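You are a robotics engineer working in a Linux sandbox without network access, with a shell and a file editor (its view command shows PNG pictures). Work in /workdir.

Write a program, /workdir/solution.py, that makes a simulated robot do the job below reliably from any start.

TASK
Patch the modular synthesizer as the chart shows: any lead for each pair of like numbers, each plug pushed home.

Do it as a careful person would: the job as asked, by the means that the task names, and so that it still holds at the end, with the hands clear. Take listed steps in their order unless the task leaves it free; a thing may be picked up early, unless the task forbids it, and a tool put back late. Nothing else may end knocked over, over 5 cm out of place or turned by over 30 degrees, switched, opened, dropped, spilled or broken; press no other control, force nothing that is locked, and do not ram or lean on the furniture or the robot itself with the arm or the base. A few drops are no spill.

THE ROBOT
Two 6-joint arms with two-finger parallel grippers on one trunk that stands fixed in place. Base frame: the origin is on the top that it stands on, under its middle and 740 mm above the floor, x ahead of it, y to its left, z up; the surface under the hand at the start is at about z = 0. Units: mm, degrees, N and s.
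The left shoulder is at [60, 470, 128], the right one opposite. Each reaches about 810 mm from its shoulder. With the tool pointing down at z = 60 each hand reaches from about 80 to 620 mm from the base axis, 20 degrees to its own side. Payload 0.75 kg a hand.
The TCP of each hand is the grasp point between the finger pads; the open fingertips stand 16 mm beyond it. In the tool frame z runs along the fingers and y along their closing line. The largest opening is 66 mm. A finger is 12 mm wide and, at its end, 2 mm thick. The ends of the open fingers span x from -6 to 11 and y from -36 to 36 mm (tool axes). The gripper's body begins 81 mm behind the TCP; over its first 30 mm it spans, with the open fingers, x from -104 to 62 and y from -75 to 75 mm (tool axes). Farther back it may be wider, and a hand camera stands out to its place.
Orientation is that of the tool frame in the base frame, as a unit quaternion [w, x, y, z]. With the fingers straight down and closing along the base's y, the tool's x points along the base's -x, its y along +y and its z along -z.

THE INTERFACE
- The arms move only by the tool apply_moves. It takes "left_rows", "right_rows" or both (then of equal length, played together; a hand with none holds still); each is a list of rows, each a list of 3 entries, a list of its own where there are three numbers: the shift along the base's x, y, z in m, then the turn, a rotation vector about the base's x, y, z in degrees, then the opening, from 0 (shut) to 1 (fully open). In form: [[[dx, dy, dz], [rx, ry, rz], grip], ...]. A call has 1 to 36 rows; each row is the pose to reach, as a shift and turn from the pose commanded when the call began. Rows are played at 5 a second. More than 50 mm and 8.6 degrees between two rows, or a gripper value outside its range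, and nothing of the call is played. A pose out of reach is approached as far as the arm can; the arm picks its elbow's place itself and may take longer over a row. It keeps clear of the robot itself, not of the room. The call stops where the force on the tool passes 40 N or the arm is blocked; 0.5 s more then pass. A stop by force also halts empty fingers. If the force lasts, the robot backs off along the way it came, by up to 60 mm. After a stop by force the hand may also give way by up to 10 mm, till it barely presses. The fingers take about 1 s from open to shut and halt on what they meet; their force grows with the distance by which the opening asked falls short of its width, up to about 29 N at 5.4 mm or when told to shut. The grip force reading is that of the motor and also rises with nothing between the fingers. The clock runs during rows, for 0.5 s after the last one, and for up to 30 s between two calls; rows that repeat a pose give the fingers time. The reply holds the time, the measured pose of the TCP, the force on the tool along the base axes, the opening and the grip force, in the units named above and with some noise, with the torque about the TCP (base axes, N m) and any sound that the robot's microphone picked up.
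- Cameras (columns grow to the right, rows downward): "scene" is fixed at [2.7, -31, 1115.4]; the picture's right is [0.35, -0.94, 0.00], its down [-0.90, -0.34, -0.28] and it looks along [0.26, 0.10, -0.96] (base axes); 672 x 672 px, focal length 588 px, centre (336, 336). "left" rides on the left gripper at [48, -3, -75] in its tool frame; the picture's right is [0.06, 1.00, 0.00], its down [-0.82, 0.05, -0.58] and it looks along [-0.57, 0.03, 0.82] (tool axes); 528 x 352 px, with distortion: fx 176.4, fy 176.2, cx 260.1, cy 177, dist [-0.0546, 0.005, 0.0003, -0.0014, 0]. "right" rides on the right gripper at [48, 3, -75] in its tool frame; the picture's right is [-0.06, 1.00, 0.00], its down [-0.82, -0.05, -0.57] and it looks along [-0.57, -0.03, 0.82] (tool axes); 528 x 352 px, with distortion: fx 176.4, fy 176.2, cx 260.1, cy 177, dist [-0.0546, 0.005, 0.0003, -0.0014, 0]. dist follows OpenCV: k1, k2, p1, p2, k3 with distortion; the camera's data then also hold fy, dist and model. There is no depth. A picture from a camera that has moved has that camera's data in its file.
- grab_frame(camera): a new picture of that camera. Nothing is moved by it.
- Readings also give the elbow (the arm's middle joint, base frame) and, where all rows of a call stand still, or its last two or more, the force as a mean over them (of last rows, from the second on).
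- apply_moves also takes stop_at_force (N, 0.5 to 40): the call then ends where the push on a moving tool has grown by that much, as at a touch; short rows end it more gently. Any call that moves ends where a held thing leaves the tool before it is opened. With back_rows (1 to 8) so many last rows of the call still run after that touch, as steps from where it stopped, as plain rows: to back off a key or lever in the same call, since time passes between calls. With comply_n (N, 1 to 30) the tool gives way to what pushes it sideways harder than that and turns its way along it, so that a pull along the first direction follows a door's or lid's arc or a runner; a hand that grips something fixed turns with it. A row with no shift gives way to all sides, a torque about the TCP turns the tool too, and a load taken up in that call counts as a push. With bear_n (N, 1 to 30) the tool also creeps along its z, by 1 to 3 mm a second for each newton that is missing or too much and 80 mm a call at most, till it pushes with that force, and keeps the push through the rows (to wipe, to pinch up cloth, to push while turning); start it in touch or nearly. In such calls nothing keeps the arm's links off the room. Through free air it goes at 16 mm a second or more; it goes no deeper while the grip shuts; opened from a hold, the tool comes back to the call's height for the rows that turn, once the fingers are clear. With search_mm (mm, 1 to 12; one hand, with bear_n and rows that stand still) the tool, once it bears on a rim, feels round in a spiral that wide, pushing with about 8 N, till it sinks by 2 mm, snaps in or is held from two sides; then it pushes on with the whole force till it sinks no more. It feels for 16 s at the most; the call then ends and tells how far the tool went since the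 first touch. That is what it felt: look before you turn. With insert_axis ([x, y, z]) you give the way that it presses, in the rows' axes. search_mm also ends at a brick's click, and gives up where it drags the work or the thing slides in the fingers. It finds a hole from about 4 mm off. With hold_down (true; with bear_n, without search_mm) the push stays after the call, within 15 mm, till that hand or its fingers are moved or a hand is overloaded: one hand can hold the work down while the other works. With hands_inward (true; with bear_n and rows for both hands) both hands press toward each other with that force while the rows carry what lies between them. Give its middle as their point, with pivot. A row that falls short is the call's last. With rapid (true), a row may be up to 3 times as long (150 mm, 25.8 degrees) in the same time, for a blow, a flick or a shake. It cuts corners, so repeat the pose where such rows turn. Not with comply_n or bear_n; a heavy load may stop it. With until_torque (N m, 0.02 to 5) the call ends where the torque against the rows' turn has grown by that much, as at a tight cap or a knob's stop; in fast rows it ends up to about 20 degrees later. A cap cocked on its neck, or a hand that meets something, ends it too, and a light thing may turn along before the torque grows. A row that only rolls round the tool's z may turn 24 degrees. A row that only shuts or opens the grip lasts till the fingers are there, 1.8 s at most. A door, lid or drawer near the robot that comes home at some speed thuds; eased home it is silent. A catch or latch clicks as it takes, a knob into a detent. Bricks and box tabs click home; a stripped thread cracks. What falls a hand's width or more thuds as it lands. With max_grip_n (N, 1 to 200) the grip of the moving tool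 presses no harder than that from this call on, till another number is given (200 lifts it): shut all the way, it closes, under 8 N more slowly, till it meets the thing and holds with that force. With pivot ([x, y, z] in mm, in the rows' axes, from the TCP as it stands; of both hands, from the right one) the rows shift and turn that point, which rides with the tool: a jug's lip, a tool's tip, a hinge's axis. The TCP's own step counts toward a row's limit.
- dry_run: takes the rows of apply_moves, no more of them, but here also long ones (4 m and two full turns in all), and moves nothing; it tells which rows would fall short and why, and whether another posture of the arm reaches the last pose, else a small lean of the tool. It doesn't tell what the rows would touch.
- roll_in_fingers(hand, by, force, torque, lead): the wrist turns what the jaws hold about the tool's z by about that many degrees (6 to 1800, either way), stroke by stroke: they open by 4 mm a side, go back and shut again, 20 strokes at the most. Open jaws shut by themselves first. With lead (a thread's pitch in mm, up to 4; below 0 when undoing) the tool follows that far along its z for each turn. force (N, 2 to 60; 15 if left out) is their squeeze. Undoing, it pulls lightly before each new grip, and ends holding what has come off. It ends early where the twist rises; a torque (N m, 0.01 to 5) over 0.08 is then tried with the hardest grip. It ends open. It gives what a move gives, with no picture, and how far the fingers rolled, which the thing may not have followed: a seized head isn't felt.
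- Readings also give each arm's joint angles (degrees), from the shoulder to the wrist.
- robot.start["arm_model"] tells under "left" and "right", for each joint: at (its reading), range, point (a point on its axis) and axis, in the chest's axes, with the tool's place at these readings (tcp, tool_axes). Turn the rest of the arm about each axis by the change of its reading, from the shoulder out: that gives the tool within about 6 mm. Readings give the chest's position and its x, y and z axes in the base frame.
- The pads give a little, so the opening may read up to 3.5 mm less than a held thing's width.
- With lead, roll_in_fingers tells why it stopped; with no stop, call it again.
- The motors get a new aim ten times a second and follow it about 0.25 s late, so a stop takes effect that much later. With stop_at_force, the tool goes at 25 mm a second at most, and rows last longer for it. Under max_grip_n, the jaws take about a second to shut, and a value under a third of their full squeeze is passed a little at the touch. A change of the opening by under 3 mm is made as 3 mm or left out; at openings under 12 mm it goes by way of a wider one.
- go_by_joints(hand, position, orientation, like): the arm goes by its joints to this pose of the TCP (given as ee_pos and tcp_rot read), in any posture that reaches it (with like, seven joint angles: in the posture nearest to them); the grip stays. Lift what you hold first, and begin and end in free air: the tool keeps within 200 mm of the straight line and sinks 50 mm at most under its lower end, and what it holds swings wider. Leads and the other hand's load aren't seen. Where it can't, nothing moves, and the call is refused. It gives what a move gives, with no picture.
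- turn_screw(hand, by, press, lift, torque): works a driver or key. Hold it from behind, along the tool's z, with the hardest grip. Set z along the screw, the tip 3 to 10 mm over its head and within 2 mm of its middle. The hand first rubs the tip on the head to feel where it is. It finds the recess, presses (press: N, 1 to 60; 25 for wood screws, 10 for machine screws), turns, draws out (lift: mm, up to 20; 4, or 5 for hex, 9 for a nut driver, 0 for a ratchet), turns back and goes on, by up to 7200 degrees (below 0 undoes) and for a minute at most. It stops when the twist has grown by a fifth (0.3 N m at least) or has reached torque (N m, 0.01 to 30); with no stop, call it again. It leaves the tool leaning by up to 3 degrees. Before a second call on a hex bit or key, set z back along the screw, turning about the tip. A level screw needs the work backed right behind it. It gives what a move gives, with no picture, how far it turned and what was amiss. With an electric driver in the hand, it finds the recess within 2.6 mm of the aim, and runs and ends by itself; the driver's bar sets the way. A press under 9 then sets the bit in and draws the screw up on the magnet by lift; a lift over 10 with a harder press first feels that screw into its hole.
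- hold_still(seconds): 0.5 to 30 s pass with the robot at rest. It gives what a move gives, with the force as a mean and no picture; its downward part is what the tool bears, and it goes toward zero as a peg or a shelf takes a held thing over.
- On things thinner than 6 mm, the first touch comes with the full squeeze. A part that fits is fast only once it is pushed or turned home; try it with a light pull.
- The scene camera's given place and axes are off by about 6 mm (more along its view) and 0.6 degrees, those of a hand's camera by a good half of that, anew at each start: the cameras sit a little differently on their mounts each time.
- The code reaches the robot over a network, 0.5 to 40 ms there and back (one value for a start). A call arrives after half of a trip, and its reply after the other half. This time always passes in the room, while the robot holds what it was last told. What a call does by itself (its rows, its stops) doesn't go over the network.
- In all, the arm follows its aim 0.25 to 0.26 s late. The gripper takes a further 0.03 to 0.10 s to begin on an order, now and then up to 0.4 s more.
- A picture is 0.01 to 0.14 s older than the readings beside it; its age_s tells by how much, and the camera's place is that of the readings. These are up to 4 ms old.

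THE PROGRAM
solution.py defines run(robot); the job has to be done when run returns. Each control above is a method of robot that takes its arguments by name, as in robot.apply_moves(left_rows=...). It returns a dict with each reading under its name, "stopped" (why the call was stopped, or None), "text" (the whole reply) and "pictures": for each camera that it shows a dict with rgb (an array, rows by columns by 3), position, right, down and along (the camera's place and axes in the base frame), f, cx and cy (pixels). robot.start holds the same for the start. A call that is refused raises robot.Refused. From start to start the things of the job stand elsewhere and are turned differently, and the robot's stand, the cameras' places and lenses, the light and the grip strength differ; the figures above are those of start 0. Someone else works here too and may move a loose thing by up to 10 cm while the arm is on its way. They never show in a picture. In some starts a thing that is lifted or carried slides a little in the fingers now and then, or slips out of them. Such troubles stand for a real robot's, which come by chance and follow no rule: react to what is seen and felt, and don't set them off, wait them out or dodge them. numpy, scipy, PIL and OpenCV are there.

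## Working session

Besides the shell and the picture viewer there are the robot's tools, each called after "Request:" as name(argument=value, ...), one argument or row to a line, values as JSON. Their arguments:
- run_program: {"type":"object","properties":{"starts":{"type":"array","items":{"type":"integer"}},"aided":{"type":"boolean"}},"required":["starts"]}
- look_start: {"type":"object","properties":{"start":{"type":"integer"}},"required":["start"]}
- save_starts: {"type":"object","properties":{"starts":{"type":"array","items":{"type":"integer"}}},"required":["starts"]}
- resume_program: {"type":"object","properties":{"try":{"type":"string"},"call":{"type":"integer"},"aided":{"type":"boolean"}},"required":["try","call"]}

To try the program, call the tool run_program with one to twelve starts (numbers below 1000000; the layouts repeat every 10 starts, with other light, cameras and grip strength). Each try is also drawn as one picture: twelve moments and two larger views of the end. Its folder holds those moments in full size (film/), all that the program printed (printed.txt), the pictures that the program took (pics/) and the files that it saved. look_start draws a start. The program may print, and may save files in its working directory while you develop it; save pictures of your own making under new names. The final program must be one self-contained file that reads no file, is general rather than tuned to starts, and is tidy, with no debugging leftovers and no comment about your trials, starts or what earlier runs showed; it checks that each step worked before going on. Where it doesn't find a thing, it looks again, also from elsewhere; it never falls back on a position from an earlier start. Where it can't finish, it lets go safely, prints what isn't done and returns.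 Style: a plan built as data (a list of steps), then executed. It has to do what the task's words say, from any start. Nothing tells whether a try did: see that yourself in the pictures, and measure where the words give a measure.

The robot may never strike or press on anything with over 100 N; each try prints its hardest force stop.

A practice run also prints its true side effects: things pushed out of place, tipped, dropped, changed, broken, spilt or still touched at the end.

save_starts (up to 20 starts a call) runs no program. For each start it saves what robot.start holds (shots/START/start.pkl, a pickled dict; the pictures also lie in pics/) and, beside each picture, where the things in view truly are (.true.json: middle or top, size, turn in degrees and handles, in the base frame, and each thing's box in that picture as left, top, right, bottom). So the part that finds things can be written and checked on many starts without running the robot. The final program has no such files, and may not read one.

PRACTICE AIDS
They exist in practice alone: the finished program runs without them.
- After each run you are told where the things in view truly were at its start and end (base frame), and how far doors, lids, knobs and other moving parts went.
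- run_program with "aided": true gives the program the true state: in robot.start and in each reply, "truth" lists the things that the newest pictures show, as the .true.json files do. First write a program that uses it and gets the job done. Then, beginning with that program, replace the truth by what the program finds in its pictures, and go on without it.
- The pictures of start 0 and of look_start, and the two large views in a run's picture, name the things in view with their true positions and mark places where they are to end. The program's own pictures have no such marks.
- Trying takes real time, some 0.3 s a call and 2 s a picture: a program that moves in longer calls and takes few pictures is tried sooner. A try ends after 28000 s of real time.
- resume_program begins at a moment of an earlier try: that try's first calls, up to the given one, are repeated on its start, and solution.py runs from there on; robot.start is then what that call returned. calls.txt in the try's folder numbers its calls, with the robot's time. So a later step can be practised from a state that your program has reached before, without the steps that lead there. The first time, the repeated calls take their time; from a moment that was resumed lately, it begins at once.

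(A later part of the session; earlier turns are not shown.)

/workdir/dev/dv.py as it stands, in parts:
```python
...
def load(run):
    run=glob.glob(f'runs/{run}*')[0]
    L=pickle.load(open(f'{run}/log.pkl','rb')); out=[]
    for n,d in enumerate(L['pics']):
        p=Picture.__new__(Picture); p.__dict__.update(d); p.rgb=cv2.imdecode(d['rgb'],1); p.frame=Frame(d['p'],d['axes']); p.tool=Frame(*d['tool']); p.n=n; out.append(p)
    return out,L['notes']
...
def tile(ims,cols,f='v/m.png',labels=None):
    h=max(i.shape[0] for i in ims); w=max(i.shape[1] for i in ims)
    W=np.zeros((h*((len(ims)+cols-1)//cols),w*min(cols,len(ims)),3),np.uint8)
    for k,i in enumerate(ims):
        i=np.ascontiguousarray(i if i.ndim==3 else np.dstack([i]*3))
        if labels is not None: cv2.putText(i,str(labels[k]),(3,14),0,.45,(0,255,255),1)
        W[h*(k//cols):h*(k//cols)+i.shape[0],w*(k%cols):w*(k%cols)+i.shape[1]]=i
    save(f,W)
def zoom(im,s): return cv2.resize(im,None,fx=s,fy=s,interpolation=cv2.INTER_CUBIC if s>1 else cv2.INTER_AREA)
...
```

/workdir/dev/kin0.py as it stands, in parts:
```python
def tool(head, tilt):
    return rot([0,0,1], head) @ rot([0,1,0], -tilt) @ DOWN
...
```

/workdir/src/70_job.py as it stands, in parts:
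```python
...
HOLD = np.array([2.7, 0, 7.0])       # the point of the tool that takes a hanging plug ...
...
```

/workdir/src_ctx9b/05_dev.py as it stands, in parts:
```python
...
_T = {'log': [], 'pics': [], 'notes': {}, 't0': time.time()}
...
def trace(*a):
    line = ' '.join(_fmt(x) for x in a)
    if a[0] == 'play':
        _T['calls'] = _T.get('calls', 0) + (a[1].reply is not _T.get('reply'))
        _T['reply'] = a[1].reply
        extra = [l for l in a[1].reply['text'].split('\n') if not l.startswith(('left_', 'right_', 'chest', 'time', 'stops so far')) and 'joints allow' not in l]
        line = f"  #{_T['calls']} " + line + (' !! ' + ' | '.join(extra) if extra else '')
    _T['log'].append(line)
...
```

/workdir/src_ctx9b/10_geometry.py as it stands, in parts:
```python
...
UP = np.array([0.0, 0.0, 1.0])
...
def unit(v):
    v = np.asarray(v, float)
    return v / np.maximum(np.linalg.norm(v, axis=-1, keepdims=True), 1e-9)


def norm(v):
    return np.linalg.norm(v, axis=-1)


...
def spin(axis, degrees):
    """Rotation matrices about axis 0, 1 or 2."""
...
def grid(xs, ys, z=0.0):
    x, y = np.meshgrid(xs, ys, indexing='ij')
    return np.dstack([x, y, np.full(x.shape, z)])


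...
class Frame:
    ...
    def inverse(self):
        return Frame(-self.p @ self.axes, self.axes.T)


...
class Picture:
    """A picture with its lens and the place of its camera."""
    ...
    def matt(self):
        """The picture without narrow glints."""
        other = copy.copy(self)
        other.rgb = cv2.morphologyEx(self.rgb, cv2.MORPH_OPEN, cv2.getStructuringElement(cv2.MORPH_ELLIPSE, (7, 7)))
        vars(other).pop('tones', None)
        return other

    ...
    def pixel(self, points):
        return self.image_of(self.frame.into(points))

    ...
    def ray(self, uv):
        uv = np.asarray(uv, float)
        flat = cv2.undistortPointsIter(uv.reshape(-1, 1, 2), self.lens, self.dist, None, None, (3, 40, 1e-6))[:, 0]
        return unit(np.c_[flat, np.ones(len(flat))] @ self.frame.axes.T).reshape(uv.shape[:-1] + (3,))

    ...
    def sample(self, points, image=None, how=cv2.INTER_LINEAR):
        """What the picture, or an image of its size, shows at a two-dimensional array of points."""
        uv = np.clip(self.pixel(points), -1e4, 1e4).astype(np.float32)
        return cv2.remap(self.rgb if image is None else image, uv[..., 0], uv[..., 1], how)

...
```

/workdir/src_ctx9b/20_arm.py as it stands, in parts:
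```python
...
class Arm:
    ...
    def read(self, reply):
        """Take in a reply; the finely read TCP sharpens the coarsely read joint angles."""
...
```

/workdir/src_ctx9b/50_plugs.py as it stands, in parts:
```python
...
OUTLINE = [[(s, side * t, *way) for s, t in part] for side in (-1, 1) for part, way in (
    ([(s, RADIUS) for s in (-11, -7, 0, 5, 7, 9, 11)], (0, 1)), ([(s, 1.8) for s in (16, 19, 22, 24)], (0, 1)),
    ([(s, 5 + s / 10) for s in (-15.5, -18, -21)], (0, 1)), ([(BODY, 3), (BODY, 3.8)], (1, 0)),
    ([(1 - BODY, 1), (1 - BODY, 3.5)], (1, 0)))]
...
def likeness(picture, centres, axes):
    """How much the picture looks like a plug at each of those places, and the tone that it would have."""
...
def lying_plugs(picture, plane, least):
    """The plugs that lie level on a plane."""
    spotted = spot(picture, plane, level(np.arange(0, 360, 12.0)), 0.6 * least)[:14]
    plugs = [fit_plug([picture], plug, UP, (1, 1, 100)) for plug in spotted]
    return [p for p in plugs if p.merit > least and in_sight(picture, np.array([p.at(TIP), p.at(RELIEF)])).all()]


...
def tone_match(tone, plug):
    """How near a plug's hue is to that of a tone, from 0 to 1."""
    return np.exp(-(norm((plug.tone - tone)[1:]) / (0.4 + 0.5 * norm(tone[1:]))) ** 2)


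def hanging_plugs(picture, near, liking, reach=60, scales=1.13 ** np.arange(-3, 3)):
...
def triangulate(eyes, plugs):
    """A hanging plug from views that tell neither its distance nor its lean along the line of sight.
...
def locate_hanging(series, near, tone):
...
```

View /workdir/runs/052_start122/film.png

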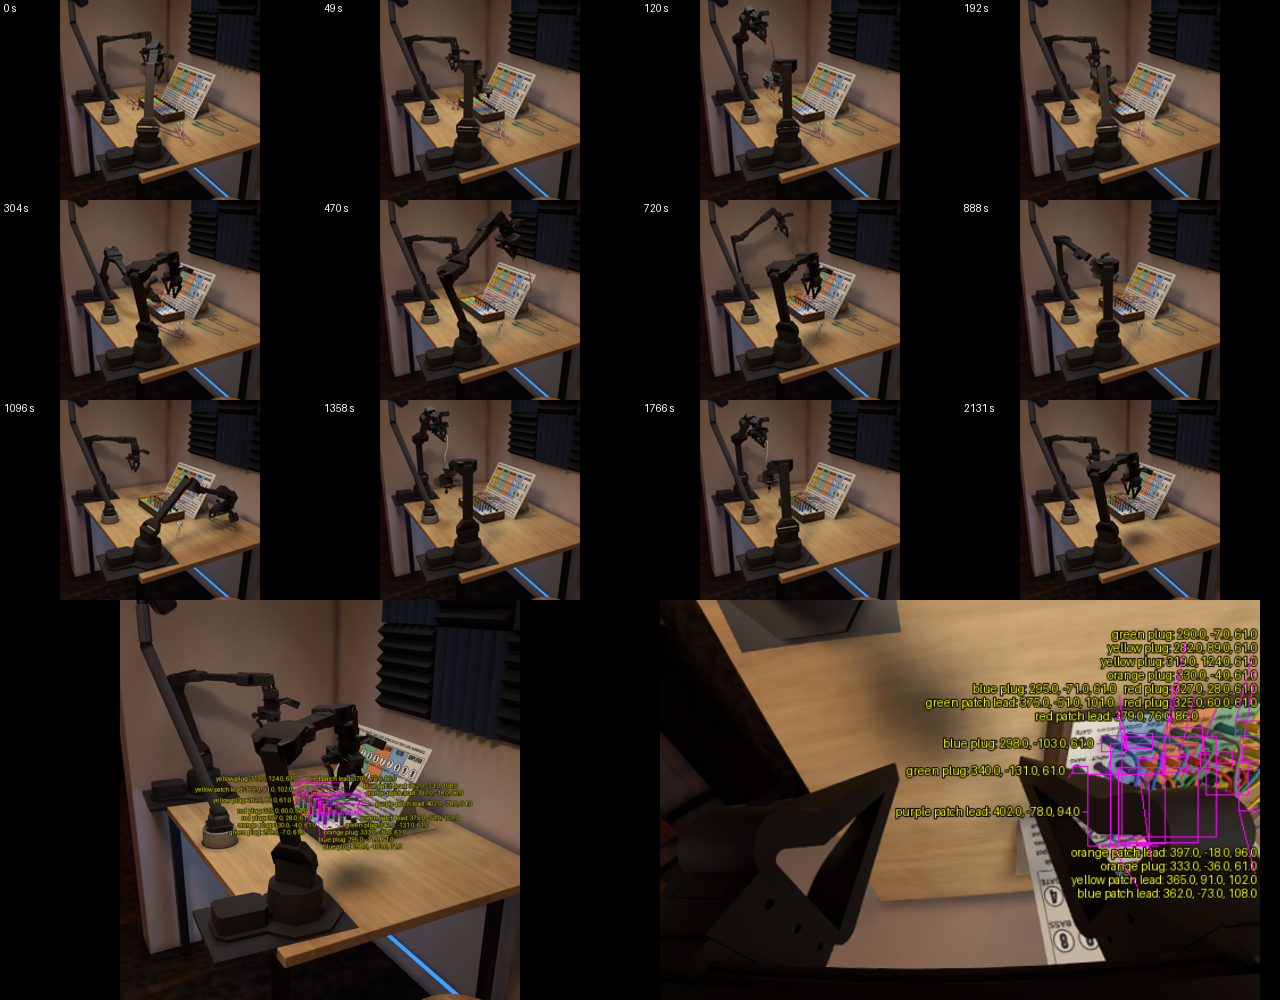

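```bash
cd /workdir && ls runs/052_start122/pics/*.png | sed 's#.*/##; s/.png//; s/_left/L/; s/_right/R/' | sort -n | awk '$1+0>880 && $1+0<1120' | tr '\n' ' '; python3 - <<'E'
import cv2,numpy as np
ids=[1562,1566,1572,1576,1583,1587,1595,1599,1606]
ims=[]
for i in ids:
    im=cv2.imread(f'runs/052_start122/pics/{i}_right.png')[::-1,::-1].copy(); cv2.putText(im,str(i),(4,16),0,.5,(0,255,255)); ims.append(im)
cv2.imwrite('v/m.png',np.vstack([np.hstack(ims[i:i+3]) for i in (0,3,6)]))
E
cat src/50_plugs.py
```

```text
883R 885L 887R 891R 910L 911L 912L 914L 915L 916L 923L 925L 927L 928R 930R 932R 934R 935L 938L 941L 962R 982R 984L 987R 989L 991R 993L 995R 997L 999R 1002R 1005L 1007R 1009L 1011R 1013L 1015R 1017L 1019R 1021L 1023R 1025L 1028R 1031R 1045L 1046L 1047L 1049L 1050L 1051L 1058L 1060L 1062L 1063R 1065R 1067R 1069R 1070L 1079R 1080R 1081R 1083R 1084R 1085R 1089R 1090R 1091R 1093R 1094R 1095R 1100R 1101R 1102R 1104R 1105R 1106R 1111R 1112R 1113R 1115R 1116R 1117R 

# ---------------------------------------------------------------- seeing plugs

# A plug is measured from the middle of its body: along it toward the tip, and across it.
BODY, RADIUS, TIP, RELIEF = 13.0, 5.0, 27.0, -23.0
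CORD_RADIUS, CORD_LENGTH = 2.0, 345.0
ON_PLUG = [[(s, t) for s in (-10, 0, 10)] for t in (0, -3.2, 3.2)] + [[(-17, 0), (-22, 0), (-28, 0)]]
OFF_PLUG = ([[(s, t) for s in (-9, 0, 9)] for t in (-8, 8)]
            + [[(-20, -6.2), (-20, 6.2), (-30, -5.5), (-30, 5.5)], [(18, -4), (18, 4), (20, 0), (25, 0), (31, 0)]])
PATTERN = np.concatenate(ON_PLUG + OFF_PLUG)
PARTS = np.cumsum([len(part) for part in ON_PLUG + OFF_PLUG])
# The parts of its outline, as points with the way across the edge: body, pin, sleeve and both ends of the body.
OUTLINE = [[(s, side * t, *way) for s, t in part] for side in (-1, 1) for part, way in (
    ([(s, RADIUS) for s in (-11, -7, 0, 5, 7, 9, 11)], (0, 1)), ([(s, 1.8) for s in (16, 19, 22, 24)], (0, 1)),
    ([(s, 5 + s / 10) for s in (-15.5, -18, -21)], (0, 1)), ([(BODY, 3), (BODY, 3.8)], (1, 0)),
    ([(1 - BODY, 1), (1 - BODY, 3.5)], (1, 0)))]
TONE_WEIGHTS = np.float32([[1, 1, 1], [0.06, 1, 1]])    # tones are compared with their lightness, and nearly without


class Plug:
    """Where a plug is, which way it points, its colour, and how plainly it was seen."""

    def __init__(self, centre, axis, tone=None, merit=0.0):
        self.centre, self.axis, self.tone, self.merit = np.array(centre, float), unit(axis), tone, merit

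    def at(self, along):
        return self.centre + self.axis * along

    def carried(self, frame):
        return Plug(frame.out(self.centre), frame.axes @ self.axis, self.tone, self.merit)


def in_sight(picture, points):
    """Whether points are in the picture and not behind the fingers."""
    eye = picture.tool.into(picture.frame.p)
    sight = picture.tool.into(points) - eye
    crossing = eye + sight * (7 - eye[0]) / np.minimum(sight[..., :1], -1e-3)
    return picture.shows(points, 4) & ((crossing[..., 2] > 23) | (np.abs(crossing[..., 1]) < picture.width / 2 - 1))


def likeness(picture, centres, axes):
    """How much the picture looks like a plug at each of those places, and the tone that it would have."""
    across = unit(np.cross(axes, centres - picture.frame.p))
    points = centres[:, None] + axes[..., None, :] * PATTERN[:, :1] + across[:, None] * PATTERN[:, 1:]
    seen = picture.sample(points, picture.tones)
    tone = seen[:, :PARTS[2]].mean(1)
    apart = np.sqrt(np.moveaxis((seen - tone[:, None]) ** 2 @ TONE_WEIGHTS.T, 2, 0))
    contrast = np.median(apart[..., PARTS[3]:], axis=2, keepdims=True)
    same = np.exp(-((apart + 0.02) / (0.7 * contrast + 1e-3)) ** 3)
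    middle, one, other, tail, left, right, neck, ahead = (part.mean(2) for part in np.split(same, PARTS[:-1], axis=2))
    merit = middle * one * other * (0.3 + 0.7 * tail) * (1 - 0.7 * left) * (1 - 0.7 * right) * (1 - neck) * (1 - ahead)
    return merit.max(0) * picture.shows(points).all(1), tone


def cord_likeness(picture, centres, axes):
    """How much the picture looks like a piece of cord with bare table on both sides, and its tone."""
    across = unit(np.cross(axes, centres - picture.frame.p))
    pattern = grid([0, -10, -6, 6, 10], [-9, -3, 3, 9]).reshape(-1, 3)
    points = centres[:, None] + axes[..., None, :] * pattern[:, 1:2] + across[:, None] * pattern[:, :1]
    cord, table = np.split(picture.sample(points, picture.tones), [4], axis=1)
    standing_out, unrest = (norm((part - table.mean(1, keepdims=True)) * [0.15, 1, 1]) for part in (cord, table))
    merit = np.tanh((standing_out.min(1) - 1.5 * unrest.max(1)).clip(0) / 0.25)
    return merit * picture.shows(points).all(1), cord.mean(1)


def spot(picture, plane, axes, least, judge=likeness):
    """Plugs or pieces of cord with their middles on a plane (a grid of points 2 mm apart), along one of the axes."""
    image = picture.sample(plane, cv2.blur(picture.rgb, (3, 3)))
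    odd = (norm(tone_of(image) - tone_of(cv2.medianBlur(image, 21))) > 0.09) & in_sight(picture, plane)
    odd &= np.cumsum(odd).reshape(odd.shape) < 30000
    if not odd.any():
        return []
    merits = np.zeros(odd.shape + (len(axes),), np.float32)
    merits[odd] = np.array([judge(picture, plane[odd], axis)[0] for axis in axes]).T
    best = merits.max(2)
    tops = (best == ndi.maximum_filter(best, 7)) & (best > least)
    if not tops.any():
        return []
    centres, axes = plane[tops], axes[merits[tops].argmax(1)]
    merit, tone = judge(picture, centres, axes)
    return sorted(map(Plug, centres, axes, tone, merit), key=lambda plug: -plug.merit)


def rim(picture, centre, axis):
    """Points of a plug's outline as that camera sees it, and the way outward at each."""
    sight = centre - picture.frame.p
    across = unit(np.cross(axis, sight))
    points, outward = [], []
    for sign in (-1, 1):
        for along, radius in [(s, RADIUS) for s in (-10, -6, -2, 2, 6, 10)] + [(-18, 3.1), (-21, 2.8)]:
            points.append(centre + axis * along + across * sign * radius)
            outward.append(across * sign)
        for end, t in ((1, 2.6), (1, 3.6), (-1, 4.2)):
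            view = unit(sight + axis * end * BODY) @ axis
            bulge = np.sqrt((RADIUS ** 2 - t ** 2) * view ** 2 / (1 - view ** 2))
            points.append(centre + axis * end * (BODY + bulge) + across * sign * t)
            outward.append(axis * end)
    return np.array(points), np.array(outward)


def fit_plug(pictures, plug, fixed=(0, 0, 0), straightness=(1.0, 1.0, 1.0)):
    """The plug, moved till its outline fits the pictures, but not along the fixed direction; weights tie its axis."""
    steps = np.arange(-3, 3.01, 0.2)
    x = np.zeros(6)
    for reach in (2.5, 1.5, 1.0):
        edges = []
        for picture in pictures:
            centre, axis = plug.centre + x[:3], unit(plug.axis + x[3:])
            points, outward = rim(picture, centre, axis)
            seen = picture.sample(points[:, None] + outward[:, None] * steps[:, None], picture.tones, cv2.INTER_CUBIC)
            apart = norm(seen - likeness(picture, centre[None], axis)[1])
            slope = ndi.gaussian_filter1d(apart, 1.5, axis=1, order=1).clip(0) ** 3 * np.exp(-(steps / reach) ** 4)
            shift = (slope @ steps) / (slope.sum(1) + 1e-12)
            strength = np.cbrt(slope.sum(1))
            edges.append((unit(points + outward * shift[:, None] - picture.frame.p),
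                          np.minimum(strength / (np.median(strength) + 1e-9), 1)))

        def residuals(y):
            parts = [0.02 * y[:3], 10 * np.atleast_2d(fixed) @ y[:3], y[3:] * straightness]
            for picture, (rays, weights) in zip(pictures, edges):
                points, outward = rim(picture, plug.centre + y[:3], unit(plug.axis + y[3:]))
                parts.append(((unit(points - picture.frame.p) - rays) * outward).sum(1) * picture.lens[0, 0] * weights)
            return np.concatenate(parts)

        x = least_squares(residuals, x, loss='soft_l1', f_scale=0.3, x_scale=[1] * 3 + [0.05] * 3, ftol=1e-3).x
    centre, axis = plug.centre + x[:3], unit(plug.axis + x[3:])
    merits, tones = zip(*[likeness(picture, centre[None], axis) for picture in pictures])
    return Plug(centre, axis, tones[-1][0], float(np.mean(merits)))


def lying_plugs(picture, plane, least):
    """The plugs that lie level on a plane."""
    spotted = spot(picture, plane, level(np.arange(0, 360, 12.0)), 0.6 * least)[:14]
    plugs = [fit_plug([picture], plug, UP, (1, 1, 100)) for plug in spotted]
    return [p for p in plugs if p.merit > least and in_sight(picture, np.array([p.at(TIP), p.at(RELIEF)])).all()]


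def lying_cords(picture, plane, least):
    """The pieces of cord that lie free on a plane."""
    return spot(picture, plane - (RADIUS - CORD_RADIUS) * UP, level(np.arange(0, 180, 10.0)), least, cord_likeness)


def tone_match(tone, plug):
    """How near a plug's hue is to that of a tone, from 0 to 1."""
    return np.exp(-(norm((plug.tone - tone)[1:]) / (0.4 + 0.5 * norm(tone[1:]))) ** 2)


def hanging_plugs(picture, near, liking, reach=60, scales=1.13 ** np.arange(-3, 3)):
    """Plugs that hang within reach of a place, at some multiples of its distance; liking weights their merits."""
    def weighted(plug):
        plug.merit *= liking(plug) * np.exp(-2 * (1 + plug.axis[2]))
        return plug

    eye = picture.frame.p
    ahead = unit((near - eye) * [1, 1, 0])
    across = np.cross(UP, ahead)
    axes = unit(np.tan(np.radians(np.arange(-56, 57, 7)))[:, None] * across - UP)
    upright = grid(*[np.arange(-reach, reach + 1, 2.0)] * 2) @ np.array([UP, across, ahead])
    spotted = [weighted(plug) for scale in scales
               for plug in spot(picture, eye + scale * (near - eye) + upright, axes, 0.05)]
    spotted.sort(key=lambda plug: -plug.merit)
    return [weighted(fit_plug([picture], plug, straightness=(8, 8, 8))) for plug in spotted[:3 * len(scales)]]


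def triangulate(eyes, plugs):
    """A hanging plug from views that tell neither its distance nor its lean along the line of sight.

    Its merit is lowered as far as the views disagree, with each other and with the size that it has in each.
    """
    sights = np.array([plug.centre for plug in plugs]) - eyes
    rays = unit(sights)
    across = np.eye(3) - rays[:, None] * rays[..., None]
    centre = np.linalg.lstsq(across.sum(0), np.einsum('nij,nj->i', across, eyes), rcond=None)[0]
    normals = unit(np.cross(rays, [plug.axis for plug in plugs]))
    lean = np.linalg.solve(normals[:, :2].T @ normals[:, :2] + 0.005 * np.eye(2), normals[:, :2].T @ normals[:, 2])
    misfits = np.r_[norm(np.cross(rays, centre - eyes)) / 3, np.log(norm(sights) / norm(centre - eyes)) / 0.2]
    merit = np.sqrt(np.prod([plug.merit for plug in plugs])) * np.exp(-misfits @ misfits)
    return Plug(centre, np.r_[lean, -1], plugs[-1].tone, merit)


def locate_hanging(series, near, tone):
    """The plug that hangs about there, or None, and how far it swings; from two series of pictures of one swing."""
    def worth(pair):
        plug = triangulate(eyes, pair)
        return plug.merit * np.exp(-norm((plug.centre - near) / [75, 75, 55]) ** 2)

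    eyes = np.array([pictures[0].frame.p for pictures in series])
    candidates = [hanging_plugs(pictures[0], near, functools.partial(tone_match, tone)) for pictures in series]
    pair = max(itertools.product(*candidates), key=worth, default=None)
    trace('hanging', *([worth(pair), pair[0].merit, pair[1].merit] if pair else []))    #DEV
    if pair is None or worth(pair) < 0.08:
        return None, np.inf
    means, swing = [], 0
    for eye, first, pictures in zip(eyes, pair, series):
        liking = functools.partial(tone_match, first.tone)
        later = [hanging_plugs(picture, first.centre, liking, 10, [1]) for picture in pictures[1:]]
        seen = [first] + [max(plugs, key=lambda plug: plug.merit, default=None) for plugs in later]
        if not all(plug and plug.merit > 0.35 * first.merit for plug in seen):
            return triangulate(eyes, pair), np.inf
        places = eye + unit([plug.centre - eye for plug in seen]) * norm(first.centre - eye)
        means.append(Plug(places.mean(0), np.mean([plug.axis for plug in seen], axis=0), first.tone, first.merit))
        swing = max(swing, norm(places - places.mean(0)).max())
    return triangulate(eyes, means), swing


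def hangs_alone(pictures, plug, lowest):
    """Whether two pictures show no other plug hanging near this one, down to a height."""
    def is_another(eye, seen):
        return norm(np.cross(unit(plug.centre - eye), seen.centre - eye)) > 12

    def worth(pair):
        other = triangulate(eyes, pair)
        return other.merit * np.exp(-(norm((pair[0].tone - pair[1].tone)[1:]) / 0.3) ** 2) * (other.centre[2] > lowest)

    eyes = np.array([picture.frame.p for picture in pictures])
    candidates = [hanging_plugs(picture, plug.centre, functools.partial(is_another, picture.frame.p))
                  for picture in pictures]
    trace('alone', max(map(worth, itertools.product(*candidates)), default=0))    #DEV
    return all(worth(pair) < 0.35 for pair in itertools.product(*candidates))


def match_held(picture, plug, reach, pivot, lean):
    """A held plug, where the picture's edges best follow its outline; all in the holder's frame.

    It is sought within reach along and across itself, and turned by up to lean degrees about the pivot.
    """
    along, out, angle = (v.reshape(-1, 1) for v in np.meshgrid(*[np.arange(-r, r + 0.1, step) for r, step
                                                                 in zip((*reach, lean), (0.5, 0.5, 2))]))
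    axes = turn(angle * pivot) @ plug.axis
    centres = plug.centre + along * axes + out * np.cross(plug.axis, pivot)
    across = unit(np.cross(axes, centres - picture.frame.p))
    points, outward = np.split(np.concatenate(OUTLINE), 2, axis=1)

    def contrast(way):
        one, other = (centres[:, None] + axes[:, None] * p[:, :1] + across[:, None] * p[:, 1:]
                      for p in (points - way, points + way))
        return norm(picture.sample(one, picture.tones) - picture.sample(other, picture.tones))

    steep, even = contrast(outward), contrast(outward[:, ::-1])
    edges = steep ** 2 / (steep ** 2 + 12 * even ** 2 + 0.05 ** 2)
    parts = np.split(edges, np.cumsum([len(part) for part in OUTLINE[:-1]]), axis=1)
    surprise = (along / 50) ** 2 + (out / 50) ** 2 + (angle / 90) ** 2
    merits = np.mean([np.sqrt(part.mean(1)) for part in parts], axis=0) - surprise[:, 0]
    weights = np.exp((merits - merits.max()) / 0.01)
    return Plug(weights @ centres / weights.sum(), weights @ axes, plug.tone, merits.max())


def clutter(picture, plug):
    """How much of the room that the fingers need on both sides of a lying plug is taken up by other things."""
    frame = Frame(plug.centre, spin(2, bearing(plug.axis)))
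    around = frame.out(grid(np.arange(-30, 31, 3.0), np.arange(-30, 31, 3.0)))
    ground = np.median(picture.sample(around, picture.tones), axis=(0, 1))
    room = picture.sample(frame.out(grid(np.arange(-10, 12.0), np.r_[-13:-7.0, 8:14.0])), picture.tones)
    return float((norm((room - ground)[..., 1:]) > 0.17).mean())
```

View /workdir/v/m.png

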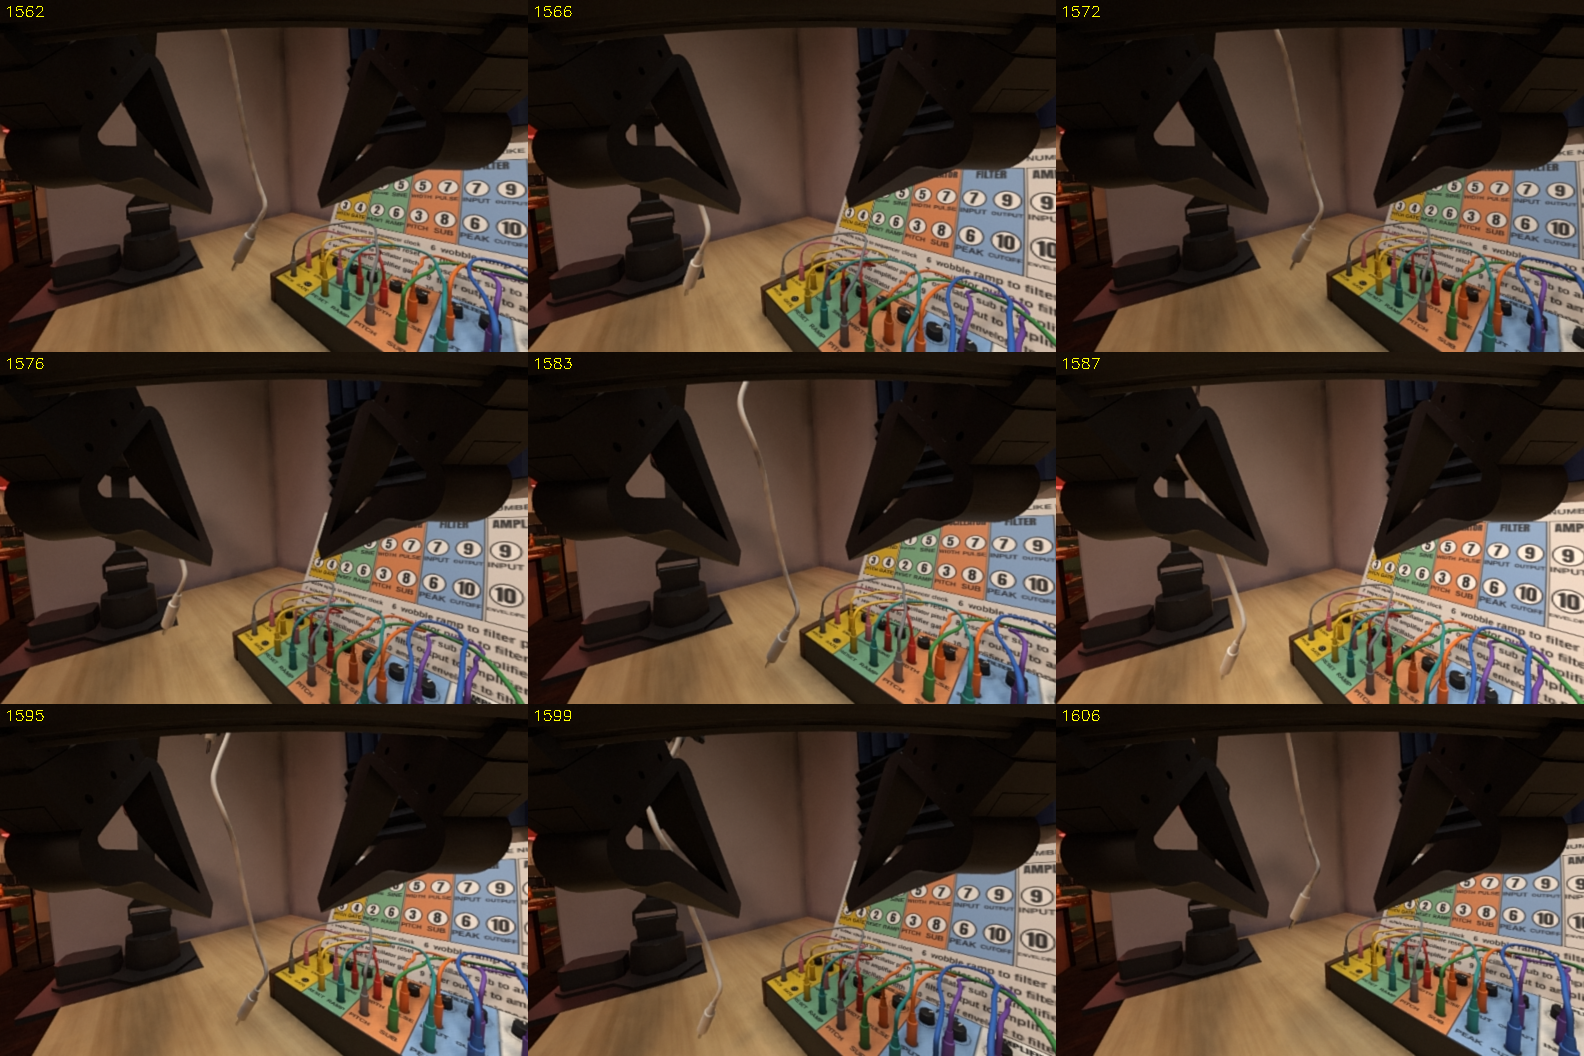

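```bash
cd /workdir && sed -n '/^class Picture/,$p' src/10_geometry.py; sed -n '/^def tone_of/,/^$/p' src/10_geometry.py; cat runs/052_start122/pics/1562_right.json | tr -d ' \n'; echo; ls dev; grep -l hang2 dev/*.py
```

```text
class Picture:
    """A picture with its lens and the place of its camera."""

    def __init__(self, data):
        self.rgb = np.asarray(data['rgb'])
        u, _, vt = np.linalg.svd(np.array([data['right'], data['down'], data['along']], float).T)
        self.frame = Frame(data['position'], u @ vt)
        self.lens = np.array([[data['f'], 0, data['cx']], [0, data.get('fy', data['f']), data['cy']], [0, 0, 1.0]])
        self.dist = np.array(data.get('dist', np.zeros(5)), float)

    def placed(self, frame):
        other = copy.copy(self)
        other.frame = frame
        return other

    def matt(self):
        """The picture without narrow glints."""
        other = copy.copy(self)
        other.rgb = cv2.morphologyEx(self.rgb, cv2.MORPH_OPEN, cv2.getStructuringElement(cv2.MORPH_ELLIPSE, (7, 7)))
        vars(other).pop('tones', None)
        return other

    def image_of(self, local):
        """Pixels of points given in the camera's own axes."""
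        z = np.maximum(local[..., 2], 1e-3)
        x, y = local[..., 0] / z, local[..., 1] / z
        k1, k2, p1, p2, k3 = self.dist
        r = x * x + y * y
        g = 1 + r * (k1 + r * (k2 + r * k3))
        u = x * g + 2 * p1 * x * y + p2 * (r + 2 * x * x)
        v = y * g + p1 * (r + 2 * y * y) + 2 * p2 * x * y
        return np.stack([u * self.lens[0, 0] + self.lens[0, 2], v * self.lens[1, 1] + self.lens[1, 2]], -1)

    def pixel(self, points):
        return self.image_of(self.frame.into(points))

    def shows(self, points, margin=1):
        uv = self.pixel(points)
        return ((uv > margin) & (uv < np.array(self.rgb.shape[1::-1]) - 1 - margin)).all(-1)

    def ray(self, uv):
        uv = np.asarray(uv, float)
        flat = cv2.undistortPointsIter(uv.reshape(-1, 1, 2), self.lens, self.dist, None, None, (3, 40, 1e-6))[:, 0]
        return unit(np.c_[flat, np.ones(len(flat))] @ self.frame.axes.T).reshape(uv.shape[:-1] + (3,))

    def on_level(self, uv, z):
        d = self.ray(uv)
        return self.frame.p + d * ((z - self.frame.p[2]) / d[..., 2:3])

    def sample(self, points, image=None, how=cv2.INTER_LINEAR):
        """What the picture, or an image of its size, shows at a two-dimensional array of points."""
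        uv = np.clip(self.pixel(points), -1e4, 1e4).astype(np.float32)
        return cv2.remap(self.rgb if image is None else image, uv[..., 0], uv[..., 1], how)

    def tones(self):
        """The picture in tones."""
        return tone_of(cv2.GaussianBlur(self.rgb.astype(np.float32), (0, 0), 0.6))
def tone_of(rgb):
    """A colour as lightness and two hues, such that light and shade count for little."""
    return np.log(np.asarray(rgb, np.float32) + 18) @ np.float32([[0.2, 0.7, 0.4], [0.2, -0.7, 0.4], [0.2, 0, -0.8]])

{"position":[93.6,-72.1,231.2],"right":[-0.8231,0.5624,0.0788],"down":[0.1042,0.0131,0.9945],"along":[0.5583,0.8267,-0.0694],"f":176.4,"cx":260.1,"cy":177.0,"fy":176.2,"dist":[-0.0546,0.005,0.0003,-0.0014,0],"model":"radial","age_s":0.09}
_hang.pkl
_lay0.pkl
_lay1.pkl
_lay2.pkl
_lay3.pkl
_lay4.pkl
_lay5.pkl
_lay6.pkl
_lay7.pkl
_lay8.pkl
_lay9.pkl
_res.py
cal0.py
dv.py
ed.py
fits.pkl
geo.py
kin.py
kin0.py
last.py
lay.py
lib0.py
lint.py
mkres.py
mock.py
mock_more.py
mont.py
p1.py
p10.py
p11.py
p12.py
p13.py
p14.py
p15.py
p16.py
p17.py
p18.py
p19.py
p2.py
p20.py
p3.py
p4.py
p5.py
p6.py
p7.py
p8.py
p9.py
res0.py
scenes.py
stack.py
t1.py
t2.py
t20.py
t21.py
t22.py
t3.py
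t30.py
t31.py
t32.py
t33.py
t34.py
t35.py
t36.py
t37.py
t4.py
t40.py
t41.py
t42.py
t43.py
t44.py
t45.py
t46.py
t47.py
t48.py
t49.py
t5.py
t50.py
t51.py
t52.py
t53.py
t54.py
t55.py
t56.py
t57.py
t58.py
t59.py
t6.py
t60.py
t61.py
t62.py
t63.py
t64.py
t65.py
t66.py
t67.py
t68.py
t69.py
t7.py
t70.py
t71.py
t72.py
t73.py
t74.py
t75.py
t76.py
t77.py
t78.py
t79.py
t80.py
t81.py
t82.py
dev/t69.py
dev/t73.py
dev/t75.py
dev/t81.py
```

```bash
cd /workdir && cat > dev/t83.py <<'E'
exec(open('dev/dv.py').read().split("if __name__")[0])
import json
P0,N0=load('049_start112'); ref=[p for p in P0 if p.side=='right'][-1]
mount=ref.tool.inverse()@ref.frame
def pic(i):
    f=f'runs/052_start122/pics/{i}_right'
    d=json.load(open(f+'.json')); d['rgb']=cv2.imread(f+'.png')[...,::-1].copy()
    p=Picture(d); p.tool=p.frame@mount.inverse(); p.width=66; p.n=i; return p
def looks():
    ids=sorted(int(os.path.basename(f).split('_')[0]) for f in glob.glob('runs/052_start122/pics/*right.png')); ids=[i for i in ids if i>=1079]
    out=[[[pic(i) for i in ids[k:k+3]],[pic(i) for i in ids[k+3:k+6]]] for k in range(0,len(ids),6)]
    t=out[0][0][0].tool; near=t.out(HOLD)+spin(2,60)@[46,0,-70]
    return out,near
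if __name__=='__main__':
    L,near=looks(); print(near)
    p=pic(1031); x,y,_=p.frame.p
    pl=lying_plugs(p,grid(x+np.arange(-150,150,2.0),y+np.arange(-150,150,2.0),5),0.2); print([(q.centre,q.merit,q.tone) for q in pl])
    tone=pl[0].tone
    for s in L[:12]:
        _T['log'].clear()
        plug,sw=locate_hanging(s,near,tone)
        print(s[0][0].n,_T['log'][-1],plug and (plug.centre-near,plug.tone,round(plug.merit,2)),round(sw,1))
E
python3 dev/t83.py; cat dev/t81.py | head -40
```

```text
[168.66  46.06 144.18]
[(array([ 363.05, -208.1 ,    5.  ]), 0.5251365900039673, array([3.13, 0.03, 0.06], dtype=float32)), (array([ 408.27, -293.88,    5.  ]), 0.4307883679866791, array([2.27, 0.04, 0.05], dtype=float32)), (array([ 378.68, -212.11,    5.  ]), 0.6019772887229919, array([3.13, 0.04, 0.07], dtype=float32)), (array([ 417.96, -160.58,    5.  ]), 0.2800503373146057, array([2.3 , 0.24, 0.44], dtype=float32)), (array([ 368.07, -220.71,    5.  ]), 0.2883344888687134, array([3.07, 0.03, 0.06], dtype=float32)), (array([ 259.46, -106.  ,    5.  ]), 0.2673207223415375, array([2.65, 0.24, 0.35], dtype=float32)), (array([ 407.06, -278.43,    5.  ]), 0.29563039541244507, array([2.27, 0.04, 0.05], dtype=float32)), (array([ 309.77, -294.95,    5.  ]), 0.2531143128871918, array([2.5 , 0.18, 0.37], dtype=float32)), (array([ 401.65, -321.64,    5.  ]), 0.32045501470565796, array([2.06, 0.14, 0.24], dtype=float32)), (array([ 395.17, -344.82,    5.  ]), 0.29804322123527527, array([2.87, 0.16, 0.36], dtype=float32)), (array([ 383.75, -326.49,    5.  ]), 0.2842116951942444, array([2.51, 0.16, 0.35], dtype=float32)), (array([ 260.06, -309.04,    5.  ]), 0.2765823006629944, array([2.96, 0.15, 0.34], dtype=float32)), (array([ 299.69, -283.01,    5.  ]), 0.28605639934539795, array([2.58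, 0.19, 0.41], dtype=float32))]
1079 hanging 0.00 0.15 0.01 None inf
1089 hanging 0.01 0.18 0.06 None inf
1100 hanging 0.00 0.09 0.04 None inf
1111 hanging 0.01 0.10 0.06 None inf
1122 hanging 0.01 0.14 0.14 None inf
1134 hanging 0.02 0.14 0.07 None inf
1148 hanging 0.01 0.17 0.10 None inf
1158 hanging 0.01 0.21 0.09 None inf
1169 hanging 0.01 0.10 0.06 None inf
1180 hanging 0.01 0.12 0.03 None inf
1192 hanging 0.00 0.11 0.09 None inf
1203 hanging 0.00 0.10 0.06 None inf
import sys,os,re; sys.path.insert(0,'dev')
from dv import *
ims=[];lab=[]
for run in ['047_start90','047_start92','048_start100','048_start104','048_start108','047_start98']:
    P,N=load(run); L=[l for l in open(f'runs/{run}/trace.txt') if l.startswith(('hanging','hangs'))]
    H=[(l.split()[1:],i+1<len(L) and L[i+1].startswith('hangs')) for i,l in enumerate(L) if l.startswith('hanging')]
    bad=[k for k,h in enumerate(H) if not h[1]][:2]
    for k in bad:
        ids,place,tone=N['hang2'][k]; print(run,ids[0][0],H[k][0],tone)
        for s in ids:
            p=P[s[0]]; u,v=p.pixel(place).astype(int); im=np.pad(p.rgb,((80,80),(80,80),(0,0)))[v+30:v+130,u+30:u+130]
            ims.append(zoom(im[::-1,::-1],1.7)); lab.append(f'{run[9:]} {s[0]}')
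tile(ims,8,labels=lab)
```

```bash
cd /workdir && cat > dev/t84.py <<'E'
exec(open('dev/t83.py').read().rsplit("if __name__",1)[0])
L,near=looks(); ims=[]
for s in L[:6]:
    for ps in s:
        p=ps[0]; u,v=p.pixel(near).astype(int); im=np.pad(p.rgb,((120,120),(120,120),(0,0)))[v+120-100:v+120+30,u+120-50:u+120+50]
        ims.append(zoom(np.clip(im[::-1,::-1]*1.5,0,255).astype(np.uint8),2.6))
tile(ims,6)
E
python3 dev/t84.py; python3 - <<'E'
import glob,pickle,numpy as np
rows=[]
for d in sorted(glob.glob('/workdir/runs/04[6-9]_*')):
    try: N=pickle.load(open(d+'/log.pkl','rb'))['notes']
    except: continue
    W=[l.split()[1:] for l in open(d+'/trace.txt') if l.startswith('hanging')]
    for w,(ids,place,tone) in zip(W,N.get('hang2',[])):
        rows.append((d[-8:],float(w[0]) if w else 0,*tone,place[1]))
R=np.array([r[1:] for r in rows]); neutral=np.linalg.norm(R[:,2:4],axis=1)<0.3
for name,m in (('white',neutral&(R[:,1]>2.95)),('grey',neutral&(R[:,1]<=2.95)),('other',~neutral)):
  for side,s in (('left looks',R[:,4]<0),('right looks',R[:,4]>0)):
    w=R[m&s,0]
    if len(w): print(name,side,len(w),np.percentile(w,[5,25,50]).round(2),(w<0.08).sum())
E
```

```text
white left looks 60 [0.14 0.27 0.38] 0
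grey left looks 42 [0.15 0.37 0.42] 2
other left looks 184 [0.   0.26 0.46] 24
other right looks 280 [0.   0.39 0.59] 47
```

View /workdir/v/m.png

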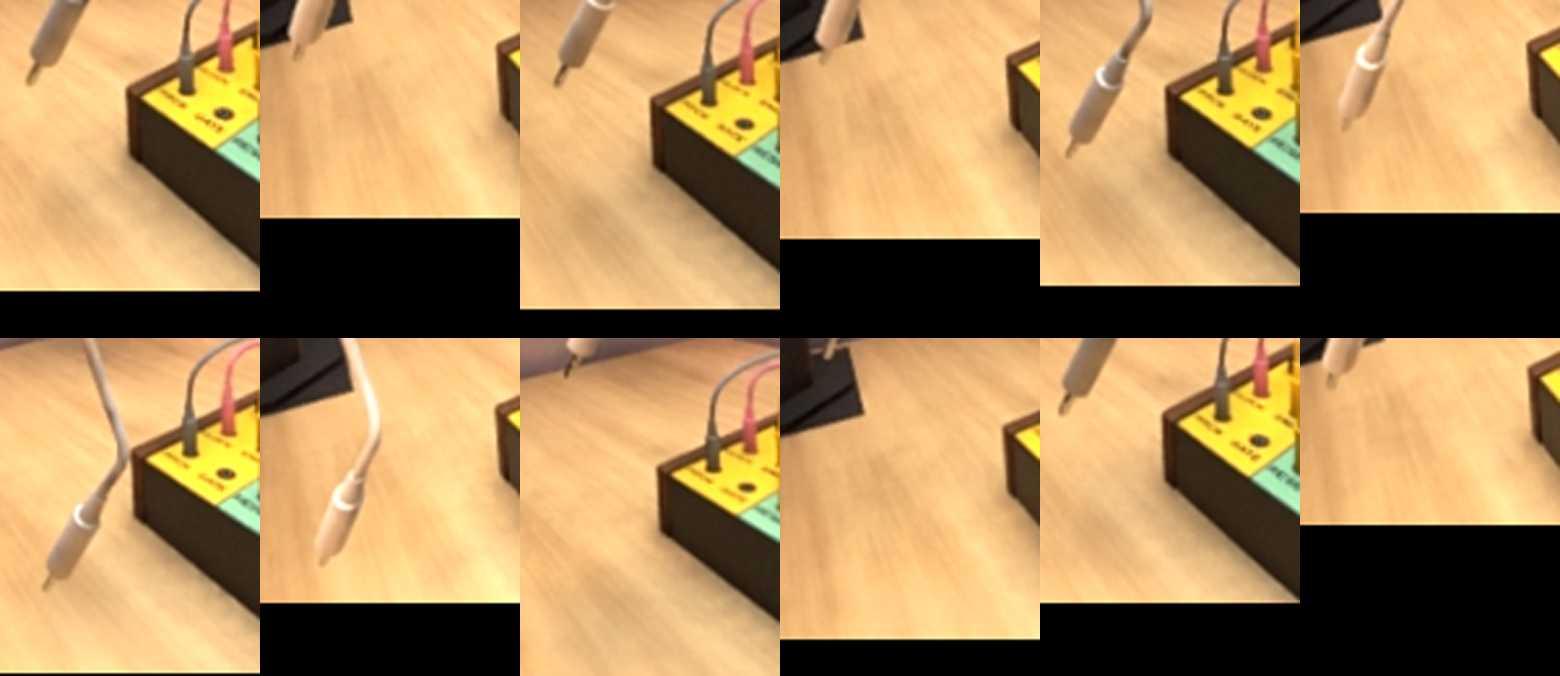

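```bash
cd /workdir && cat > dev/t85.py <<'E'
exec(open('dev/t83.py').read().rsplit("if __name__",1)[0])
L,near=looks(); tone=np.array([3.13,.04,.07])
for s in L[:6]:
    eyes=np.array([ps[0].frame.p for ps in s])
    C=[hanging_plugs(ps[0],near,lambda q:np.exp(-(norm((q.tone-[0,.25,.3])[1:])/.3)**4)) for ps in s]
    pair=max(itertools.product(*C),key=lambda pr:triangulate(eyes,pr).merit); t=triangulate(eyes,pair)
    print(s[0][0].n,'off',t.centre-near,'axis',t.axis,'merits',[round(q.merit,2) for q in pair],'tri',round(t.merit,2),'tones',pair[0].tone,pair[1].tone,'match',[round(float(tone_match(tone,q)),2) for q in pair],'dist',np.exp(-norm((t.centre-near)/[75,75,55])**2).round(2))
E
python3 dev/t85.py
```

```text
1079 off [-11.15 -60.11  77.97] axis [ 0.31  0.6  -0.73] merits [np.float64(0.27), np.float64(0.14)] tri 0.02 tones [2.78 0.18 0.2 ] [2.66 0.15 0.18] match [0.83, 0.89] dist 0.07
1089 off [-19.24 -74.26  81.04] axis [ 0.24  0.56 -0.79] merits [np.float64(0.21), np.float64(0.16)] tri 0.0 tones [2.75 0.18 0.2 ] [2.6  0.14 0.14] match [0.83, 0.93] dist 0.04
1100 off [ 60.29 -18.54  20.46] axis [ 0.12  0.26 -0.96] merits [np.float64(0.24), np.float64(0.07)] tri 0.01 tones [3.01 0.11 0.14] [2.94 0.16 0.35] match [0.96, 0.61] dist 0.43
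1111 off [  82.72  118.91 -134.12] axis [ 0.04  0.06 -1.  ] merits [np.float64(0.14), np.float64(0.22)] tri 0.0 tones [2.28 0.21 0.4 ] [2.42 0.19 0.39] match [0.48, 0.52] dist 0.0
1122 off [-14.42  13.52  37.28] axis [-0.29  0.4  -0.87] merits [np.float64(0.16), np.float64(0.13)] tri 0.07 tones [2.94 0.14 0.23] [2.77 0.16 0.26] match [0.84, 0.77] dist 0.59
1134 off [-15.64 -77.03  95.24] axis [ 0.25  0.41 -0.88] merits [np.float64(0.19), np.float64(0.1)] tri 0.01 tones [2.09 0.14 0.19] [2.59 0.14 0.14] match [0.88, 0.93] dist 0.02
```

```bash
cd /workdir && cat > dev/t86.py <<'E'
exec(open('dev/t83.py').read().rsplit("if __name__",1)[0])
L,near=looks(); tone=np.array([3.13,.04,.07])
def outline_fit(picture,centres,axes):
    axes=np.broadcast_to(axes,centres.shape)
    across = unit(np.cross(axes, centres - picture.frame.p))
    points, outward = np.split(np.concatenate(OUTLINE), 2, axis=1)
    def contrast(way):
        one, other = (centres[:, None] + axes[:, None] * p[:, :1] + across[:, None] * p[:, 1:] for p in (points - way, points + way))
        return norm(picture.sample(one, picture.tones) - picture.sample(other, picture.tones))
    steep, even = contrast(outward), contrast(outward[:, ::-1])
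    edges = steep ** 2 / (steep ** 2 + 12 * even ** 2 + 0.05 ** 2)
    parts = np.split(edges, np.cumsum([len(part) for part in OUTLINE[:-1]]), axis=1)
    return np.mean([np.sqrt(part.mean(1)) for part in parts], axis=0)
for (a,ua),(b,ub) in [((1562,(242,250)),(1566,(165,277))),((1583,(250,294)),(1587,(174,308))),((1595,(246,302)),(1599,(178,317)))]:
    ps=[pic(a),pic(b)]; eyes=np.array([p.frame.p for p in ps]); rays=np.array([p.ray(np.array([527,351])-u) for p,u in zip(ps,(ua,ub))])
    A=np.eye(3)-rays[:,None]*rays[...,None]; c=np.linalg.solve(A.sum(0),np.einsum('nij,nj->i',A,eyes))
    print(a,'off',c-near,(c-near)@spin(2,60),'scale',norm(c-eyes)/norm(near-eyes),'gap',norm(np.cross(rays,c-eyes)))
    for p in ps:
        ahead=unit((c-p.frame.p)*[1,1,0]); across=np.cross(UP,ahead)
        pl=(c+grid(*[np.arange(-5,6,1.0)]*2)@np.array([UP,across,ahead])).reshape(-1,3)
        axes=unit(np.tan(np.radians(np.arange(-56,57,4)))[:,None]*across-UP)
        for name,f in (('like',lambda ax:likeness(p,pl,ax)[0]),('matt',lambda ax,m=p.matt():likeness(m,pl,ax)[0]),('edge',lambda ax:outline_fit(p,pl,ax))):
            M=np.array([f(ax) for ax in axes]); k,i=np.unravel_index(M.argmax(),M.shape); print('   ',p.n,name,M.max().round(2),k*4-56,pl[i]-c,likeness(p,pl[i:i+1],axes[k])[1][0])
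E
python3 dev/t86.py
```

```text
1562 off [-15.3   19.12  15.04] [ 8.91 22.81 15.04] scale [1.01 1.04] gap [2.63 2.63]
    1562 like 0.22 36 [ 0.92 -0.4  -4.  ] [2.7  0.16 0.31]
    1562 matt 0.18 28 [ 3.67 -1.6   1.  ] [2.71 0.14 0.27]
    1562 edge 0.59 36 [ 1.83 -0.8  -2.  ] [2.72 0.14 0.27]
    1566 like 0.17 28 [0. 0. 5.] [2.88 0.15 0.27]
    1566 matt 0.22 32 [0. 0. 5.] [2.87 0.15 0.28]
    1566 edge 0.49 16 [-2.   -0.02  1.  ] [2.88 0.15 0.3 ]
1583 off [-16.62  12.6  -14.01] [  2.6   20.69 -14.01] scale [1.06 1.09] gap [2.54 2.54]
    1583 like 0.16 32 [ 0.  0. -4.] [2.77 0.13 0.25]
    1583 matt 0.2 32 [-0.91  0.41 -5.  ] [2.78 0.13 0.24]
    1583 edge 0.51 36 [-1.82  0.83 -5.  ] [2.79 0.12 0.23]
    1587 like 0.06 24 [-1.  0.  5.] [2.99 0.15 0.28]
    1587 matt 0.02 36 [-1.  0.  5.] [2.99 0.15 0.28]
    1587 edge 0.5 32 [0. 0. 5.] [2.97 0.15 0.28]
1595 off [-18.55  14.66 -45.57] [  3.42  23.4  -45.57] scale [1.17 1.2 ] gap [2.83 2.83]
    1595 like 0.14 36 [ 1.84 -0.8  -5.  ] [2.78 0.15 0.29]
    1595 matt 0.14 36 [ 1.84 -0.8  -5.  ] [2.78 0.15 0.29]
    1595 edge 0.51 36 [-0.92  0.4  -5.  ] [2.84 0.13 0.24]
    1599 like 0.04 36 [ 1.   -0.01  5.  ] [2.89 0.15 0.29]
    1599 matt 0.04 -8 [-5.    0.05  1.  ] [2.92 0.15 0.34]
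    1599 edge 0.47 32 [ 1.   -0.01  5.  ] [2.89 0.15 0.29]
```

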